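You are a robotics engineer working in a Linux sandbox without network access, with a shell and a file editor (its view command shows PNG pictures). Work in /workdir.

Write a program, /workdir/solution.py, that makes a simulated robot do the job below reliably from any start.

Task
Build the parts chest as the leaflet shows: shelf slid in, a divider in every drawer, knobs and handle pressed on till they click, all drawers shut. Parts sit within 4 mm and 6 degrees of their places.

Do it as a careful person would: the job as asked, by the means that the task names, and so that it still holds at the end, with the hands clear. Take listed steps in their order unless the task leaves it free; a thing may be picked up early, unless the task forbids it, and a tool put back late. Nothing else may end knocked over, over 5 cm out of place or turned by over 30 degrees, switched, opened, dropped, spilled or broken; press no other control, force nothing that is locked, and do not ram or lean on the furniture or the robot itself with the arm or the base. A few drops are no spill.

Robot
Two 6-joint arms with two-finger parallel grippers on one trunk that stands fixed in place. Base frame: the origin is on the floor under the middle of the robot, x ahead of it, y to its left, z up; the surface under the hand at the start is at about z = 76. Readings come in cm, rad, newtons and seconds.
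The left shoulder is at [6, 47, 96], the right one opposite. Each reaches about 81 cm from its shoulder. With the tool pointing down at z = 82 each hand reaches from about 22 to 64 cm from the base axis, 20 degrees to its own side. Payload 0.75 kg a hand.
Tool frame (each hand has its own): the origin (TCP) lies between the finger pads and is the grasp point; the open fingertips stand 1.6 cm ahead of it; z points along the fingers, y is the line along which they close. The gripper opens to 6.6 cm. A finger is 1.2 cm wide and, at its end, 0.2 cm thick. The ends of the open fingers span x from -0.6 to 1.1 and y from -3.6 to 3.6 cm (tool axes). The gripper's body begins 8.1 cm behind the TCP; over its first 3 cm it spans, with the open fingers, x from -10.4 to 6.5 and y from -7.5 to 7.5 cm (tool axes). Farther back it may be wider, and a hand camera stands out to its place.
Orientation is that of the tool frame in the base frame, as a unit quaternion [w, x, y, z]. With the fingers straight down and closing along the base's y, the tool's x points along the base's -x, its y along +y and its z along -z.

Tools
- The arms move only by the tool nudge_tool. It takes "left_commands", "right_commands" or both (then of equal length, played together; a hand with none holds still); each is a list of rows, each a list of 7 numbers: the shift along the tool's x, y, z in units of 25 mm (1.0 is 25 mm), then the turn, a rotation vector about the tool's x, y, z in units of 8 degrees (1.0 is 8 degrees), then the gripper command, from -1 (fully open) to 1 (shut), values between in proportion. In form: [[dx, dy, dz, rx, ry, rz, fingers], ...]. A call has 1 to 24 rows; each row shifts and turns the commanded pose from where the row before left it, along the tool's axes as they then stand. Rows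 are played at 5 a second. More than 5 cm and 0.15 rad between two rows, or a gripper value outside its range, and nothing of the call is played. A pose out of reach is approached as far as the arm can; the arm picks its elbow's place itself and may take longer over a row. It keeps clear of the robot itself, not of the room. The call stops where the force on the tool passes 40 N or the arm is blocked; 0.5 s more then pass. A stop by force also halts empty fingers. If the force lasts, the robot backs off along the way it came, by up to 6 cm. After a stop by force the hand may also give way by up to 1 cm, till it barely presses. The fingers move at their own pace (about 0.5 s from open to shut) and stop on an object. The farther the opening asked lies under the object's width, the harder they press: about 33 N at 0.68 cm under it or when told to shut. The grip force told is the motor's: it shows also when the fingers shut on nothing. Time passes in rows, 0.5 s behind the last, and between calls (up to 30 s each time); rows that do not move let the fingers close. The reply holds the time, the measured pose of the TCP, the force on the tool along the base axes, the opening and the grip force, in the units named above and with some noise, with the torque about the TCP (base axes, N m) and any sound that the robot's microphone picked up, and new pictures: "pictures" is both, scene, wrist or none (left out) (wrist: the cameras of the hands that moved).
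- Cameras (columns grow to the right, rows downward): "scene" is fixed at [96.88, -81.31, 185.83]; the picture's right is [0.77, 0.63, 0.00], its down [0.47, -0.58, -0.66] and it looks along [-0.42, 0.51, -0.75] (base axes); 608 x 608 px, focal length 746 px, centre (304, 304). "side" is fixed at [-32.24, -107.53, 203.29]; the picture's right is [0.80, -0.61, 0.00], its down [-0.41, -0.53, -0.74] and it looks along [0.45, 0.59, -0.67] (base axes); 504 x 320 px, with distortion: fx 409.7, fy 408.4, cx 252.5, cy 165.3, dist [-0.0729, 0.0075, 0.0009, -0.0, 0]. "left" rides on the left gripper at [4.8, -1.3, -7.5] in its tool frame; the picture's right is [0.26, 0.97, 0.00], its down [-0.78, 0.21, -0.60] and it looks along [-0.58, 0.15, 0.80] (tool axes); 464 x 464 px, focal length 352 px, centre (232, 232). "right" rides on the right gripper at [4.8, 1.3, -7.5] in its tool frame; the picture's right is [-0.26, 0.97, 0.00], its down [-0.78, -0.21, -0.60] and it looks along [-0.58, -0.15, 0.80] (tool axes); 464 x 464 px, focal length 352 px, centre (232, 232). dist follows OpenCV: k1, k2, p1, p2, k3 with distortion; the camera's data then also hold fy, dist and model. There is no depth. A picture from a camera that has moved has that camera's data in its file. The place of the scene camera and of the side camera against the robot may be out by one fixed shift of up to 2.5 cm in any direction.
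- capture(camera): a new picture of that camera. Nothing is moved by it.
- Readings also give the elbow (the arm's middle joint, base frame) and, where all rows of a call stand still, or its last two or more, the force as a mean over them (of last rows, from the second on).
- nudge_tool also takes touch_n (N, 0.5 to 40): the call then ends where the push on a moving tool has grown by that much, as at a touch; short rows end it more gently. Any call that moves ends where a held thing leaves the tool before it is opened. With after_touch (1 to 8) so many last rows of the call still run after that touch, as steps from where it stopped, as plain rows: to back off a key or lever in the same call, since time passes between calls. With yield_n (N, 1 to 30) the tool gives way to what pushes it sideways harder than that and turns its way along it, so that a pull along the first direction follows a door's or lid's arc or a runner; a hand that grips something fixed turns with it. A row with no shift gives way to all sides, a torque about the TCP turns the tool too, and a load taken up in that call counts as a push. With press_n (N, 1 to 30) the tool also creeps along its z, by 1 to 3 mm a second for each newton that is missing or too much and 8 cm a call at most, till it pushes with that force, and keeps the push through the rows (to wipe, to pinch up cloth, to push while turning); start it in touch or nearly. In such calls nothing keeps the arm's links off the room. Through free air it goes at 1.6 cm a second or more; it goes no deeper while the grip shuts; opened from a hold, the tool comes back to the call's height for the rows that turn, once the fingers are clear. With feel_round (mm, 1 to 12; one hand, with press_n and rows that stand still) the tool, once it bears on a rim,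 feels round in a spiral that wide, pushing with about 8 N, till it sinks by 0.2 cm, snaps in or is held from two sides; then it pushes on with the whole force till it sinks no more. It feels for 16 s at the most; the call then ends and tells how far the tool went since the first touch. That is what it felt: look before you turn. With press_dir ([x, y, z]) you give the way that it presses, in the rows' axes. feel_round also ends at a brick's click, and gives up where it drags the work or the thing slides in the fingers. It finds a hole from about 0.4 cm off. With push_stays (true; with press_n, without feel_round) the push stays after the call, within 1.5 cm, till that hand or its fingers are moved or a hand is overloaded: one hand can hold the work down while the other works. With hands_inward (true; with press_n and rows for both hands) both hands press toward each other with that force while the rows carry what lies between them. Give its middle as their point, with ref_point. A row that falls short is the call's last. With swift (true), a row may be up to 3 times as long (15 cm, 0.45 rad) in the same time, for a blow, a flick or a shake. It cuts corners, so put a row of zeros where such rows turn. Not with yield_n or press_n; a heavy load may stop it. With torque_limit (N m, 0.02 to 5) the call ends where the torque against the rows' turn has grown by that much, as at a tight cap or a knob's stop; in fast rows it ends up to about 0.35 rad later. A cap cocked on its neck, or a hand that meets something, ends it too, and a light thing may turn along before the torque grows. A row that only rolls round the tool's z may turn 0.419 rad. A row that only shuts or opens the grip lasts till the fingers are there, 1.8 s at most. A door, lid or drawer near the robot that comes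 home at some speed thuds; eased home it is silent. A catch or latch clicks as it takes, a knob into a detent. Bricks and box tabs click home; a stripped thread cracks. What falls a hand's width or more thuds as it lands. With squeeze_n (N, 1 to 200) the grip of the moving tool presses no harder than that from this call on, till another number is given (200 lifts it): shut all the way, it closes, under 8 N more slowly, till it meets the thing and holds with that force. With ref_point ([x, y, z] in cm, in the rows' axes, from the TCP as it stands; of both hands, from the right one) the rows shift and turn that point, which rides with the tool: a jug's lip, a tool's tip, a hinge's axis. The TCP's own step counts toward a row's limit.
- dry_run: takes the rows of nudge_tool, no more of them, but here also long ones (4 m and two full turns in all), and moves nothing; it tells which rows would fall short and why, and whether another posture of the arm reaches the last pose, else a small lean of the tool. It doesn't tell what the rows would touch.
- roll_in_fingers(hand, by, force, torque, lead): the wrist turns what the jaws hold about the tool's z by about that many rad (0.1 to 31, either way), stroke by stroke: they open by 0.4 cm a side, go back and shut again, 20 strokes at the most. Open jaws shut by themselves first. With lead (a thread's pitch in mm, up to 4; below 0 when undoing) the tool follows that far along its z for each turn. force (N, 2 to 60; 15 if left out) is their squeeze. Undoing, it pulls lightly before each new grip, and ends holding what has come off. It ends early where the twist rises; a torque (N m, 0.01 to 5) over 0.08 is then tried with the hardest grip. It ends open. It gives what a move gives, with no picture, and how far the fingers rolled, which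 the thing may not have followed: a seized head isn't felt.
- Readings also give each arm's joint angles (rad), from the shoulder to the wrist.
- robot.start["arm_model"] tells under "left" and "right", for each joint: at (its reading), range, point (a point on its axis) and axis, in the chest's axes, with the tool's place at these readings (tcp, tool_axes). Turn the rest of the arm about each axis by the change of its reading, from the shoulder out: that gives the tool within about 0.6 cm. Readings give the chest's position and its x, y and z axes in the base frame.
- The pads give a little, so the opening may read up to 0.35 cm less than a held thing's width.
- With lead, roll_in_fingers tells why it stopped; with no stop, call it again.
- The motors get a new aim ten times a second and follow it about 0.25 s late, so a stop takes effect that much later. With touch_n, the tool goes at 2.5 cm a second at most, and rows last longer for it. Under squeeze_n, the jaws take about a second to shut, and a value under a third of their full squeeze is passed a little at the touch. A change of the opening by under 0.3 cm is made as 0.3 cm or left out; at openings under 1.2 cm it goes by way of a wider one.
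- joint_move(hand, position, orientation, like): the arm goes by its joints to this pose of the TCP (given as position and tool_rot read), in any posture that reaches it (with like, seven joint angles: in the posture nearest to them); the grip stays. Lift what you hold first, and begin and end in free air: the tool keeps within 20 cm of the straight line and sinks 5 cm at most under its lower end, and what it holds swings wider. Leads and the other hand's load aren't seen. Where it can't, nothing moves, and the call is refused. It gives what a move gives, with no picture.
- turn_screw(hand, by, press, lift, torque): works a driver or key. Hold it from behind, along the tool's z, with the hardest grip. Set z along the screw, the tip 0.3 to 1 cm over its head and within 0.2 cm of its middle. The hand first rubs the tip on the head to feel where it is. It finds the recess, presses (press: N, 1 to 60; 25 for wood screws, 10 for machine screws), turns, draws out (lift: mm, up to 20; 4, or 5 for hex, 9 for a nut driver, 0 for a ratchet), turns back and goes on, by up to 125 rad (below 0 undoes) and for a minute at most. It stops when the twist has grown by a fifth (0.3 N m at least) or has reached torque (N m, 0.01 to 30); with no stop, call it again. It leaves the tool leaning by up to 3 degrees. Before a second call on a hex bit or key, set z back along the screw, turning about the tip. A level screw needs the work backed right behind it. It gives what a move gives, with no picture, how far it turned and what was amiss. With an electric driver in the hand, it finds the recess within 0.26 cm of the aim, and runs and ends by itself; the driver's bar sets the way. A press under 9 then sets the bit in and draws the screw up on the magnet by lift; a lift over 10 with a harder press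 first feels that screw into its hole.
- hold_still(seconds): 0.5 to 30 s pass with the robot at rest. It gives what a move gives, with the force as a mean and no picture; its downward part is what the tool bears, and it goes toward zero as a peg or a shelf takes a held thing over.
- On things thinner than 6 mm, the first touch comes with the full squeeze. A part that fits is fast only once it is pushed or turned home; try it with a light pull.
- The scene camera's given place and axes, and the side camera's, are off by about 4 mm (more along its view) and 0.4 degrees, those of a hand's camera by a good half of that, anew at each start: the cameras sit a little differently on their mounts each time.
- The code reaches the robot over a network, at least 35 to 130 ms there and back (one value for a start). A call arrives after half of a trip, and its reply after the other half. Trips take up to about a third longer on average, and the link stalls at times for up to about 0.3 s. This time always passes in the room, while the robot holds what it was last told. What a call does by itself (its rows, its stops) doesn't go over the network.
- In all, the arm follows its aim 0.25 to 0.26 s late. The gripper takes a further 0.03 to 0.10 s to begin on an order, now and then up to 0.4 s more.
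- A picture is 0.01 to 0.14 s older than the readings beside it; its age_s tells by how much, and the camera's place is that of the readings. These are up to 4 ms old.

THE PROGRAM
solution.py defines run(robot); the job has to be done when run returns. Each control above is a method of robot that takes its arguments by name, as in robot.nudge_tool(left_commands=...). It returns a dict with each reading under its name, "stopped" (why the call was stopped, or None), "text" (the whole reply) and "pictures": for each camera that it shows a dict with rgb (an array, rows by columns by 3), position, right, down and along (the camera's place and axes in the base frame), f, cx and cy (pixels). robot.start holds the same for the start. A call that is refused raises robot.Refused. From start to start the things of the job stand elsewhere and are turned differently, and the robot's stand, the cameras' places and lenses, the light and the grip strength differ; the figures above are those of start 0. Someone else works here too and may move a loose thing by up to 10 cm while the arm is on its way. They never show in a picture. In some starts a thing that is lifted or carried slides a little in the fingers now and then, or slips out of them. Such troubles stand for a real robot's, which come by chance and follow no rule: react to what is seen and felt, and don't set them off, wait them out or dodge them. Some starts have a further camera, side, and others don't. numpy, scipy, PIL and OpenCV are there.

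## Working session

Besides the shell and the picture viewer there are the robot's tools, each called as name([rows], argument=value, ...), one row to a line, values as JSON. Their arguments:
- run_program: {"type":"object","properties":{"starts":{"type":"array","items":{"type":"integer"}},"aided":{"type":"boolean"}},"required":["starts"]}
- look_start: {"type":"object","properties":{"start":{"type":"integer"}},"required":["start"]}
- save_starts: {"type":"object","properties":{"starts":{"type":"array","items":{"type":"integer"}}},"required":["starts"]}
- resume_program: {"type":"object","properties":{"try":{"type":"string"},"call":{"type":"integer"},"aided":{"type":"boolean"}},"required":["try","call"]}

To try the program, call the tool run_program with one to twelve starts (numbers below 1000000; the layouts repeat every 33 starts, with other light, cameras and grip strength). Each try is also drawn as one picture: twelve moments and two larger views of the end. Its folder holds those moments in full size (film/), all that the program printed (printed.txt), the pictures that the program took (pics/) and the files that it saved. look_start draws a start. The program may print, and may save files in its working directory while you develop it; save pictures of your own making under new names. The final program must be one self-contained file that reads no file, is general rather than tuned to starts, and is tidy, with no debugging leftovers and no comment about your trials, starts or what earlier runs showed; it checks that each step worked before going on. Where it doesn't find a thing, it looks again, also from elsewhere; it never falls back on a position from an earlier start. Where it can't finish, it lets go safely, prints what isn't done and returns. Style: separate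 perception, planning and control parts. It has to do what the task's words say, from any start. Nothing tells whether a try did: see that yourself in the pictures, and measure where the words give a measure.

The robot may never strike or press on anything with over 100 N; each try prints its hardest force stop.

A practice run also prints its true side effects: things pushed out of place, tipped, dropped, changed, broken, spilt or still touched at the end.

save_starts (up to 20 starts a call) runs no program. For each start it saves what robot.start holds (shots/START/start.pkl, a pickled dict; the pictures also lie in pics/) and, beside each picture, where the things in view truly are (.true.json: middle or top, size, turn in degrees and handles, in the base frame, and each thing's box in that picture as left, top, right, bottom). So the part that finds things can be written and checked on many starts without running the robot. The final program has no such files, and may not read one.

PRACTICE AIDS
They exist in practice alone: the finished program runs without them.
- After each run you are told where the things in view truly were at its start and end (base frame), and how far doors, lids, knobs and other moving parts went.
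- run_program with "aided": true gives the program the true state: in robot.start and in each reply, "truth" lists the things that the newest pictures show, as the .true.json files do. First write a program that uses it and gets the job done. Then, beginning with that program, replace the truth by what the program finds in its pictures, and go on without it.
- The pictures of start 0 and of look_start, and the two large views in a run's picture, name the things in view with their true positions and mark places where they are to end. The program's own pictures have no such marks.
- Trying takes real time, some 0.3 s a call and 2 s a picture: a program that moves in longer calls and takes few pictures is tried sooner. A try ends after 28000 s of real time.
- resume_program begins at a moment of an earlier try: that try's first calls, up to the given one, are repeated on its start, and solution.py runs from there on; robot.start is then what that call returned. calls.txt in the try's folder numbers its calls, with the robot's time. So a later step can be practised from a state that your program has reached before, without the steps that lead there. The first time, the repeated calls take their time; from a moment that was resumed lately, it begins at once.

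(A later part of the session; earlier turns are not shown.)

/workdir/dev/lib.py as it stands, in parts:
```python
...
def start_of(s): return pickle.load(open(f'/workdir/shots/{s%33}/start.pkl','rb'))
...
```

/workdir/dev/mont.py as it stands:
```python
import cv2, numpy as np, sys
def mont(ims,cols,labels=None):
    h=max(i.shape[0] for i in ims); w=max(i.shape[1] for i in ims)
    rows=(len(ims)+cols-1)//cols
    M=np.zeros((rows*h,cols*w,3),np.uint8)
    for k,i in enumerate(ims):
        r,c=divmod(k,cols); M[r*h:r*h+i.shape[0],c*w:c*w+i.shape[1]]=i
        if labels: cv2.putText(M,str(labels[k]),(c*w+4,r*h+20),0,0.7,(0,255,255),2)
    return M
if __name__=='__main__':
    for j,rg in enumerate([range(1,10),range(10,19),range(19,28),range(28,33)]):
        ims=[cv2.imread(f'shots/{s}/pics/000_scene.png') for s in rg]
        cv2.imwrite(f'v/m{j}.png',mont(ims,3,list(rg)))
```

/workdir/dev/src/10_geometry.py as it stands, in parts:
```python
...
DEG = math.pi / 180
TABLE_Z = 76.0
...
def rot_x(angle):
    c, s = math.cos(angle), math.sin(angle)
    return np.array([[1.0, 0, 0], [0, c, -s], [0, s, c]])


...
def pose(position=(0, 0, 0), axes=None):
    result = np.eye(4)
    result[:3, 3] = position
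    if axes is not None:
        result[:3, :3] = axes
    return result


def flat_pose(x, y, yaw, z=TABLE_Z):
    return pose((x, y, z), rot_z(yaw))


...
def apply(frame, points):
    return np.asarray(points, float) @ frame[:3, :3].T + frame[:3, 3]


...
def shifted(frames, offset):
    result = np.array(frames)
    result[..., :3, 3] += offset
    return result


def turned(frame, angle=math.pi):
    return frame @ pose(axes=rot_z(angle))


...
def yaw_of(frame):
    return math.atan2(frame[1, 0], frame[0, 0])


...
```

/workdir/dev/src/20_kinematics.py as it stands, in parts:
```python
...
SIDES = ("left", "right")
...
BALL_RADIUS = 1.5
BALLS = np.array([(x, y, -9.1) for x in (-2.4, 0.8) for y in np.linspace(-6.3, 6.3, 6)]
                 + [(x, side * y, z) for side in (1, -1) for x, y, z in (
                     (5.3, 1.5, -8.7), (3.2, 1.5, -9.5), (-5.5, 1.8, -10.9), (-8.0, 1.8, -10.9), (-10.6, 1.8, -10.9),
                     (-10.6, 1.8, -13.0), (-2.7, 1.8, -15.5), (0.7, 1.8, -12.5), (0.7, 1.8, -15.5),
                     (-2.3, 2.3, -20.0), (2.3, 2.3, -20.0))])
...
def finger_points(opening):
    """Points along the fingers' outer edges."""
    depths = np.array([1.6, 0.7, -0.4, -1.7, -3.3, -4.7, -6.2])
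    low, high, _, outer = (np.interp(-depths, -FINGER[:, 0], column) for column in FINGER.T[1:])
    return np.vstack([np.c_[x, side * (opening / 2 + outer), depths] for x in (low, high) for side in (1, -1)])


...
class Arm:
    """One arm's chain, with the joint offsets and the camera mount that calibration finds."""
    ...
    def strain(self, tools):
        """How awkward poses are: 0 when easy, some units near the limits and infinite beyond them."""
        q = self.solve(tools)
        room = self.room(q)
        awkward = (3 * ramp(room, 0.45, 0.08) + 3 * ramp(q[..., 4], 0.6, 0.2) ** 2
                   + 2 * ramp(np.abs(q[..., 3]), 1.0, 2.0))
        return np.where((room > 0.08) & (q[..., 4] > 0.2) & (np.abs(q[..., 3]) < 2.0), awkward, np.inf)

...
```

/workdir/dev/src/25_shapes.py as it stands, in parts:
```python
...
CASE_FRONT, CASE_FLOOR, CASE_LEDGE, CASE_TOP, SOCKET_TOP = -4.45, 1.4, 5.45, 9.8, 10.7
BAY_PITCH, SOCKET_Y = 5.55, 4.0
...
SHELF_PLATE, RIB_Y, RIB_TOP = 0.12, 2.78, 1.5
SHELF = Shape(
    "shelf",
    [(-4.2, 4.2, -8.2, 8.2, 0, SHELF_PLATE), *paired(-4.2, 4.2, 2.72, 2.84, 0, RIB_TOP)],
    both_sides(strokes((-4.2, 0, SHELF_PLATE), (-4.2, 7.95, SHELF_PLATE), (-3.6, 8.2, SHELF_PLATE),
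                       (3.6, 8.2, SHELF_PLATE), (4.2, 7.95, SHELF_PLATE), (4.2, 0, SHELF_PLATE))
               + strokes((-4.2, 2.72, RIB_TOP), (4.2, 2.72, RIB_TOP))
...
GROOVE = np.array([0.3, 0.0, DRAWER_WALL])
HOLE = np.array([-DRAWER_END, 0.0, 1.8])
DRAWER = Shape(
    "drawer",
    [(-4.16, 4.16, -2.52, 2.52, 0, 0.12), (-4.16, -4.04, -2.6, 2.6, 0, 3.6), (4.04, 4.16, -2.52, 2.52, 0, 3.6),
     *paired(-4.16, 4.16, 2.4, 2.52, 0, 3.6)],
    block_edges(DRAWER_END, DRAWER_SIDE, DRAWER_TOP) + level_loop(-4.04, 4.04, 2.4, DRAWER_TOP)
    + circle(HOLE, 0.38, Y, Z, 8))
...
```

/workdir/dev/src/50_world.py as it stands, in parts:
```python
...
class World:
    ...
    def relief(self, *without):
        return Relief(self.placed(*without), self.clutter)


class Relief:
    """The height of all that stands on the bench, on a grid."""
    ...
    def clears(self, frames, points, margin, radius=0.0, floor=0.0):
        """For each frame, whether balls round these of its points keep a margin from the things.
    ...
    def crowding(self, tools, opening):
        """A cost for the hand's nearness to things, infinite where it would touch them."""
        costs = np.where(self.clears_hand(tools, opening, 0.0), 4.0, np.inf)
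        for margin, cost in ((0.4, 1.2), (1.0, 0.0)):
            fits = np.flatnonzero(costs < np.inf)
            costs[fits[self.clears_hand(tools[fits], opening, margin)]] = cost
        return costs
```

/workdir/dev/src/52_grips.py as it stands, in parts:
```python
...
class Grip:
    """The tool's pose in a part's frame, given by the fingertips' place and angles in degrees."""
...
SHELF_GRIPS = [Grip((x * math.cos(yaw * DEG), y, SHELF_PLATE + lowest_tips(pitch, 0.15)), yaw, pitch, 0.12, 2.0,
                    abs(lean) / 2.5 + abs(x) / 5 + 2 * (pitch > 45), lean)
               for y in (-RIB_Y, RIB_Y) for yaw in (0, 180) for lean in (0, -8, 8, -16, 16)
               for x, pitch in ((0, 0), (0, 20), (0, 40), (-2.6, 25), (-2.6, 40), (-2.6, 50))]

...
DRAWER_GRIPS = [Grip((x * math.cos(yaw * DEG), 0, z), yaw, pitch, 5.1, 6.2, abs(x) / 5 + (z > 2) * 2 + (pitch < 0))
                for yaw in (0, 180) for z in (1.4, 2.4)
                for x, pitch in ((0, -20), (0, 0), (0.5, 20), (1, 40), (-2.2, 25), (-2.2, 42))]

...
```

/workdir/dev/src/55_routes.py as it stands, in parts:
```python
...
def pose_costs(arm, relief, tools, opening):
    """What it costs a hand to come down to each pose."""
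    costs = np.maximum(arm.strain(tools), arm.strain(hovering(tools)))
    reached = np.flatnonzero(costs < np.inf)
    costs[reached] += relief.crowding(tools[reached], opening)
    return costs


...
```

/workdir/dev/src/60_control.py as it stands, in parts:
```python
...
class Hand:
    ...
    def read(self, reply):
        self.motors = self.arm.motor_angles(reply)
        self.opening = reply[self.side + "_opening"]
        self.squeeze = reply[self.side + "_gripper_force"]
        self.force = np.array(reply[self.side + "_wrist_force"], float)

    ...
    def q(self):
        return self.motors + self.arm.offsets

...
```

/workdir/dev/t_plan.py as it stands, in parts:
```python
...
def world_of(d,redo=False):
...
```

```bash
cd /workdir/dev
cat > t_meet.py <<'E'
from lib import *
arms={k:Arm(k,start_of(0)) for k in SIDES}
def gap(A,B,oa,ob):
    a=apply(A,BALLS);b=apply(B,BALLS); fa=apply(A,finger_points(oa)); fb=apply(B,finger_points(ob))
    d=lambda p,q:np.linalg.norm(p[:,None]-q[None],axis=2).min()
    return min(d(a,b)-3,d(a,fb)-1.5,d(fa,b)-1.5,d(fa,fb)+1)
DG=[Grip((x,0,1.5),yaw,p,5.1,6.2) for yaw,x,p in ((180,2.2,42),(180,2.2,25),(180,1,20),(180,2,0),(0,2,0),(0,2,-20))]
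for g in DG:
  for kp in (20,30,40):
    k=Grip((-0.85+0.4*math.sin(kp*DEG),0,-.4),0,kp,1.6,3)
    out=[]
    for roll in (-75,-50,-25,0,25,50,75):
        K=pose(HOLE,rot_x(roll*DEG))@k.pose
        gp=gap(g.pose,K,5.1,1.6)
        F=np.array([flat_pose(x,y,yaw*DEG,82) for x in (38,42,46) for y in (-4,4,12,20) for yaw in range(0,181,15)])
        c=arms['left'].strain(F@g.pose)+arms['right'].strain(F@K); i=c.argmin()
        low=(apply(K,BALLS)[:,2].min()-1.5)
        out.append(f'{gp:4.1f}/{c[i]:3.1f}/{yaw_of(F[i])/DEG:3.0f}/{low:4.1f}')
    print(g.yaw,g.pitch,kp,*out,sep=' | ')
E
python3 t_meet.py; grep "case\|shelf" ../runs/009_start{0,12,14}/log.txt | cut -c1-170
```

```text
180 | 42 | 20 |  7.4/1.6/ 75/-3.3 |  4.5/0.4/ 60/ 1.6 |  0.7/0.0/ 60/ 6.2 | -1.3/0.0/ 75/ 7.9 |  0.7/0.0/ 75/ 6.2 |  4.5/0.6/ 60/ 1.6 |  7.4/2.8/ 60/-3.3
180 | 42 | 30 |  7.6/2.0/150/-3.5 |  7.2/0.6/ 60/ 1.0 |  2.2/0.0/ 60/ 5.2 |  0.9/0.0/ 60/ 6.4 |  2.2/0.0/ 75/ 5.2 |  7.2/0.1/ 75/ 1.0 |  7.6/2.3/ 75/-3.5
180 | 42 | 40 |  7.7/2.2/150/-3.8 |  7.5/1.2/ 60/ 0.3 |  4.6/0.1/ 60/ 3.6 |  3.7/0.0/ 90/ 4.6 |  4.6/0.0/ 90/ 3.6 |  7.5/0.4/ 75/ 0.3 |  7.7/2.0/ 75/-3.8
180 | 25 | 20 |  6.7/1.8/ 75/-3.3 |  2.1/0.4/ 60/ 1.6 | -0.1/0.0/135/ 6.2 | -1.8/0.0/ 90/ 7.9 | -0.1/0.0/ 90/ 6.2 |  2.1/0.6/ 45/ 1.6 |  6.7/2.3/ 45/-3.3
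180 | 25 | 30 |  7.5/1.9/150/-3.5 |  4.0/0.6/ 60/ 1.0 |  0.5/0.0/135/ 5.2 | -2.0/0.0/ 90/ 6.4 |  0.5/0.0/ 90/ 5.2 |  4.0/0.3/ 75/ 1.0 |  7.5/2.2/ 45/-3.5
180 | 25 | 40 |  7.6/2.1/150/-3.8 |  5.5/0.9/ 45/ 0.3 |  0.9/0.0/120/ 3.6 | -1.1/0.0/105/ 4.6 |  0.9/0.0/ 90/ 3.6 |  5.5/0.7/ 75/ 0.3 |  7.6/2.2/ 75/-3.8
180 | 20 | 20 |  5.5/2.1/ 75/-3.3 |  1.2/0.4/ 60/ 1.6 | -0.2/0.0/135/ 6.2 | -1.8/0.0/105/ 7.9 | -0.2/0.0/ 60/ 6.2 |  1.2/0.5/ 45/ 1.6 |  5.5/2.2/ 45/-3.3
180 | 20 | 30 |  6.4/2.0/150/-3.5 |  2.0/0.6/ 60/ 1.0 | -0.0/0.0/135/ 5.2 | -1.8/0.0/105/ 6.4 | -0.0/0.0/ 60/ 5.2 |  2.0/0.5/ 60/ 1.0 |  6.4/2.1/ 45/-3.5
180 | 20 | 40 |  6.5/2.2/ 60/-3.8 |  3.3/0.8/ 45/ 0.3 |  0.2/0.0/120/ 3.6 | -2.1/0.0/105/ 4.6 |  0.2/0.0/ 75/ 3.6 |  3.3/1.0/ 75/ 0.3 |  6.5/2.3/ 60/-3.8
180 | 0 | 20 |  2.8/2.1/ 75/-3.3 | -1.1/0.4/ 60/ 1.6 | -2.2/0.0/ 60/ 6.2 | -1.9/0.0/ 60/ 7.9 | -2.2/0.0/ 60/ 6.2 | -1.1/0.5/ 45/ 1.6 |  2.8/2.2/ 30/-3.3
180 | 0 | 30 |  3.4/2.1/ 75/-3.5 | -0.5/0.6/ 60/ 1.0 | -1.6/0.0/135/ 5.2 | -2.0/0.0/ 90/ 6.4 | -1.6/0.0/ 60/ 5.2 | -0.5/0.5/ 60/ 1.0 |  3.4/2.1/ 45/-3.5
180 | 0 | 40 |  3.4/2.2/ 60/-3.8 | -1.0/0.8/ 45/ 0.3 | -2.0/0.1/ 60/ 3.6 | -1.9/0.0/ 90/ 4.6 | -2.0/0.1/ 90/ 3.6 | -1.0/1.0/ 75/ 0.3 |  3.4/2.3/ 60/-3.8
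0 | 0 | 20 |  4.8/2.1/ 75/-3.3 |  1.2/0.4/ 60/ 1.6 |  0.1/0.0/ 60/ 6.2 | -1.7/0.0/ 60/ 7.9 |  0.1/0.0/ 60/ 6.2 |  1.2/0.5/ 45/ 1.6 |  4.8/2.2/ 45/-3.3
0 | 0 | 30 |  5.2/2.1/ 75/-3.5 |  2.5/0.6/ 60/ 1.0 |  1.8/0.0/ 60/ 5.2 |  0.3/0.0/ 90/ 6.4 |  1.8/0.0/ 60/ 5.2 |  2.5/0.5/ 60/ 1.0 |  5.2/2.1/ 45/-3.5
0 | 0 | 40 |  5.5/2.2/ 60/-3.8 |  3.5/0.8/ 45/ 0.3 |  3.1/0.1/ 60/ 3.6 |  2.7/0.0/ 90/ 4.6 |  3.1/0.1/ 90/ 3.6 |  3.5/1.0/ 75/ 0.3 |  5.5/2.3/ 60/-3.8
0 | -20 | 20 |  6.8/2.0/ 75/-3.3 |  2.9/0.4/ 60/ 1.6 |  1.4/0.0/150/ 6.2 |  0.8/0.0/ 90/ 7.9 |  1.4/0.0/ 90/ 6.2 |  2.9/0.5/ 45/ 1.6 |  6.8/2.3/ 45/-3.3
0 | -20 | 30 |  7.4/1.9/150/-3.5 |  5.5/0.6/ 60/ 1.0 |  3.0/0.0/150/ 5.2 |  2.5/0.0/ 90/ 6.4 |  3.0/0.0/ 90/ 5.2 |  5.5/0.5/ 60/ 1.0 |  7.4/2.2/ 45/-3.5
0 | -20 | 40 |  7.4/2.1/150/-3.8 |  7.2/0.9/ 45/ 0.3 |  4.8/0.1/105/ 3.6 |  4.4/0.0/ 90/ 4.6 |  4.8/0.0/ 90/ 3.6 |  7.2/0.8/ 75/ 0.3 |  7.4/2.3/ 60/-3.8
../runs/009_start0/log.txt:[133] MOVE shelf right [-2.6  -2.78  0.59] 0 40 0 [ 55.55 -46.    76.    60.     0.  ]
../runs/009_start0/log.txt:[135] measure shelf [ 71.59 -25.64  77.07  -9.98  10.89] [-0.01 -0.02  0.05 -0.13  0.63  0.2 ] 0.92 47
../runs/009_start0/log.txt:[140] hold shelf [-0.   -0.04 -0.   -0.54 -0.99 -0.29] 0.85 20 0.1
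../runs/009_start0/log.txt:[141] hold shelf [-0.05 -0.   -0.02  0.05 -0.05 -0.04] 0.84 20 0.1
../runs/009_start0/log.txt:[146] MOVE case left [ 0.    4.   10.07] 0 20 0.0 [59.55 18.   76.    0.    0.  ]
../runs/009_start0/log.txt:[147] measure case [ 54.19   7.23  75.98 -32.39   0.  ] [ 0.06 -0.02  0.    0.    0.    0.64] 0.86 28
../runs/009_start0/log.txt:[155] hold case [ 0.08 -0.03 -0.04 -0.12 -0.5  -0.18] 0.75 20 1.36
../runs/009_start0/log.txt:[156] hold case [-0.09 -0.03  0.02 -0.11  0.25 -0.32] 0.75 20 1.36
../runs/009_start14/log.txt:[148] MOVE shelf right [ 0.   -2.78  0.59] 0 40 0 [ 61.55 -50.    76.    30.     0.  ]
../runs/009_start14/log.txt:[149] measure shelf [ 68.15 -34.38  77.43 -39.12  13.81] [0.05 0.01 0.11 0.12 0.9  0.16] 0.95 40
../runs/009_start14/log.txt:[158] hold shelf [-0.01  0.01  0.02  0.31 -0.75  0.28] 0.51 19 0.09
../runs/009_start14/log.txt:[159] hold shelf [ 0.05  0.01 -0.03  0.05  0.39  0.32] 0.53 19 0.09
../runs/009_start14/log.txt:[163] MOVE case right [ 0.   -4.   10.07] 60 20 0.0 [  51.55  -62.     76.   -120.      0.  ]
../runs/009_start14/log.txt:[164] measure case [58.08 -6.74 76.04 -5.4   0.  ] [-0.03 -0.01  0.    0.    0.   -0.22] 0.82 55
../runs/009_start14/log.txt:[170] hold case [-0.02 -0.   -0.05 -0.3   1.22 -3.09] 0.84 44 1.3
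../runs/009_start14/log.txt:[171] hold case [-0.05 -0.73 -0.37 -4.22  1.66 -2.9 ] 0.71 45 1.27
```

```bash
cd /workdir/dev; python3 - <<'E'
import re
p='src/52_grips.py'; s=open(p).read()
s=s.replace('''for x, pitch in ((0, 0), (0, 20), (0, 40), (-2.6, 25), (-2.6, 40), (-2.6, 50))]''','''for x, pitch in ((0, 0), (0, 20), (0, 40), (-2.7, 25), (-2.7, 40), (-2.7, 50))]''')
s=s.replace('''for x, pitch in ((0, -20), (0, 0), (0.5, 20), (1, 40), (-2.2, 25), (-2.2, 42))]''','''for x, pitch in ((0, -20), (0, 0), (0.5, 20), (1, 40), (-2.6, 25), (-2.6, 42))]''')
s+='''

HANDLE_GRIPS = [Grip((0, 0, 0), 0, 0, 0.93, 2.2)]
'''
open(p,'w').write(s)
E
cat > src/57_fittings.py <<'E'
# ---------------------------------------------------------------------------
# Planning: where the parts belong and how the hands get them there
# ---------------------------------------------------------------------------

SHELF_SEAT = pose((0.05, 0, CASE_LEDGE))
DIVIDER_SEAT = pose(GROOVE)
KNOB_SEAT = pose(HOLE)
BAYS = [pose((0.09, y, z)) for z in (CASE_FLOOR, CASE_LEDGE + SHELF_PLATE) for y in (-BAY_PITCH, 0, BAY_PITCH)]
HANDLE_SEAT = pose((0, 0, SOCKET_TOP))
MOUTH_GAP = 1.0


def twins(seat):
    """The seats of a part that is the same either way round."""
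    return [seat, turned(seat)]


def shortfall(tool, opening):
    """How far a tool pose, given in the case's frame, has to be drawn back to stay before the case's front."""
    fingers, balls = apply(tool, finger_points(round(opening, 1))), apply(tool, BALLS) + BALL_RADIUS * (X - Z)
    points = np.vstack([fingers[fingers[:, 2] < CASE_TOP + 1], balls[balls[:, 2] < SOCKET_TOP]])
    return max(0.0, np.max(points[:, 0], initial=-np.inf) - CASE_FRONT + 0.4)


def slide_stations(shape, seat, grip):
    """Tool poses in the case's frame at which a part starts to slide in and at which it is let go."""
    tool = seat @ grip.pose
    short = shortfall(tool, grip.opening)
    if seat[0, 3] - short < CASE_FRONT + 1.0:
        return []
    return [shifted(tool, -X * back) for back in (seat[0, 3] + shape.high[0] - CASE_FRONT + MOUTH_GAP, short)]


def station_costs(arm, relief, targets, stations, opening):
    """For each frame of the target, the cost of working at the most awkward of some tool poses on it."""
    if not stations:
        return np.full(len(targets), np.inf)
    costs = np.max([arm.strain(targets @ station) for station in stations], axis=0)
    reached = np.flatnonzero(costs < np.inf)
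    costs[reached] += np.max([relief.crowding(targets[reached] @ station, opening) for station in stations], axis=0)
    return costs


def slide_costs(arm, relief, cases, shape, seats, grips):
    """The cost of sliding a part into the case: a row for each frame of the case and a column for each grip."""
    return np.stack([np.min([station_costs(arm, relief, cases, slide_stations(shape, seat, grip), grip.opening)
                             for seat in seats], axis=0) for grip in grips], 1)


def divider_costs(arm, relief, drawers, grip):
    """The cost of setting a divider into drawers at these frames, either way round."""
    return np.min([pose_costs(arm, relief, drawers @ seat @ grip.pose, grip.opening)
                   for seat in twins(DIVIDER_SEAT)], axis=0)


def hand_gap(first, second):
    """The least distance between the bodies of two hands, each given by its pose and opening."""
    (points_a, radii_a), (points_b, radii_b) = (
        (apply(tool, np.vstack([BALLS, finger_points(round(opening, 1))])),
         np.r_[np.full(len(BALLS), BALL_RADIUS), np.full(len(finger_points(0.0)), -0.5)])
        for tool, opening in (first, second))
    return float(np.min(np.linalg.norm(points_a[:, None] - points_b, axis=2) - radii_a[:, None] - radii_b))


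def plan_meeting(holder, presser, relief, drawer_tool, knob_tool):
    """Where in the air two hands best press a knob on: the cost, the drawer's frame and the knob's seat.

    The tools' poses are given in the frames of the parts that they hold.
    """
    frames = np.array([flat_pose(x, y, yaw * DEG, TABLE_Z + height) for x in (36, 39, 42, 45)
                       for y in (0, 8, 16, 24) for yaw in range(45, 136, 15) for height in (3.5, 5.5, 8, 12)])
    costs = (frames[:, 2, 3] - TABLE_Z) / 3 + station_costs(holder, relief, frames, [drawer_tool], 6.6)
    costs[~relief.clears(frames, DRAWER.underside, 1.2)] = np.inf
    best = (np.inf, None, None)
    for roll in (0, -20, 20, -40, 40):
        seat = KNOB_SEAT @ pose(axes=rot_x(roll * DEG))
        tool = seat @ knob_tool
        gap = hand_gap((drawer_tool, 5.1), (tool, 3.2))
        if gap > 2.2:
            totals = (costs + station_costs(presser, relief, frames, [tool, shifted(tool, -4 * X)], 3.2)
                      + abs(roll) / 25 + max(0.0, 4.5 - gap))
            best = min(best, (totals.min(), frames[totals.argmin()], seat), key=lambda entry: entry[0])
    return best
E
cat > t_case.py <<'E'
from t_plan import *
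w,arms=world_of('/workdir/runs/008_start0'); L,R=arms['left'],arms['right']
E=Relief([],np.zeros((0,2)))
SG=[g for g in SHELF_GRIPS if g.lean==0]
for yaw in (-40,-20,0,20):
  print('yaw',yaw)
  for x in (48,52,56,60):
    F=np.array([flat_pose(x,y,yaw*DEG) for y in range(-8,21,4)])
    sh=slide_costs(R,E,F,SHELF,twins(SHELF_SEAT),SG).min(1); sl=slide_costs(L,E,F,SHELF,twins(SHELF_SEAT),SG).min(1)
    dr=np.max([slide_costs(L,E,F,DRAWER,[b],DRAWER_GRIPS).min(1) for b in BAYS],0)
    print(x,sh.round(0),sl.round(0),dr.round(0))
for g in DRAWER_GRIPS:
    s=slide_stations(DRAWER,BAYS[0],g)
    if s: print(g.tips,g.pitch,shortfall(BAYS[0]@g.pose,6.2),shortfall(BAYS[3]@g.pose,6.2))
for g in SG:
    s=slide_stations(SHELF,SHELF_SEAT,g)
    if s: print(g.tips,g.pitch,shortfall(SHELF_SEAT@g.pose,2))
E
python3 t_case.py
```

```text
yaw -40
48 [ 1. inf inf inf inf inf inf inf] [1. 0. 0. 1. 1. 1. 2. 2.] [ 1.  1.  1.  1.  2.  2.  3. inf]
52 [ 2. inf inf inf inf inf inf inf] [1. 1. 0. 0. 1. 1. 1. 1.] [2. 2. 0. 1. 1. 2. 2. 3.]
56 [inf inf inf inf inf inf inf inf] [2. 2. 1. 0. 0. 0. 1. 1.] [inf  2.  1.  0.  1.  1.  2.  2.]
60 [inf inf inf inf inf inf inf inf] [2. 2. 2. 1. 0. 0. 0. 0.] [inf inf  2.  1.  1.  1.  1.  1.]
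yaw -20
48 [ 0.  0.  2. inf inf inf inf inf] [1. 0. 0. 0. 0. 0. 1. 1.] [ 3.  1.  0.  0.  1.  2.  2. inf]
52 [ 0.  1.  2. inf inf inf inf inf] [1. 0. 0. 0. 0. 0. 0. 1.] [inf  2.  1.  0.  1.  1.  2.  3.]
56 [ 1.  2. inf inf inf inf inf inf] [1. 1. 0. 0. 0. 0. 0. 1.] [inf  3.  1.  1.  0.  1.  1.  2.]
60 [ 2.  3. inf inf inf inf inf inf] [2. 2. 1. 1. 0. 0. 0. 0.] [inf inf  2.  1.  1.  0.  1.  1.]
yaw 0
48 [ 0.  0.  0.  1.  2. inf inf inf] [2. 1. 0. 0. 0. 0. 0. 0.] [inf inf  2.  1.  0.  0.  0.  1.]
52 [ 0.  0.  0.  1.  3. inf inf inf] [3. 1. 0. 0. 0. 0. 0. 0.] [inf inf inf  2.  1.  0.  0.  1.]
56 [ 0.  0.  1.  2. inf inf inf inf] [inf  2.  1.  0.  0.  0.  0.  0.] [inf inf inf  2.  1.  0.  0.  0.]
60 [ 0.  1.  2.  3. inf inf inf inf] [inf  3.  2.  1.  0.  0.  0.  0.] [inf inf inf inf  2.  1.  0.  0.]
yaw 20
48 [ 0.  0.  0.  0.  1.  1.  3. inf] [inf inf  1.  0.  0.  0.  0.  0.] [inf inf inf inf  2.  1.  0.  0.]
52 [ 0.  0.  0.  0.  1.  2. inf inf] [inf inf  2.  1.  0.  0.  0.  0.] [inf inf inf inf inf  2.  1.  0.]
56 [ 0.  0.  0.  1.  2.  3. inf inf] [inf inf inf  2.  1.  0.  0.  0.] [inf inf inf inf inf  3.  1.  1.]
60 [ 0.  1.  1.  2.  2. inf inf inf] [inf inf inf  3.  1.  1.  0.  0.] [inf inf inf inf inf inf  2.  1.]
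[-2.6  0.   1.4] 25 2.801606258753139 2.801606258753139
[-2.6  0.   1.4] 42 2.7249550248658743 2.7249550248658743
[-2.6  0.   2.4] 25 2.801606258753139 2.801606258753139
[-2.6  0.   2.4] 42 2.7249550248658743 2.7249550248658743
[-2.7  -2.78  0.48] 25 2.6616062587531384
[-2.7  -2.78  0.59] 40 2.5958779737532196
[-2.7  -2.78  0.65] 50 2.536714693705649
[-2.7   2.78  0.48] 25 2.6616062587531384
[-2.7   2.78  0.59] 40 2.5958779737532196
[-2.7   2.78  0.65] 50 2.536714693705649
```

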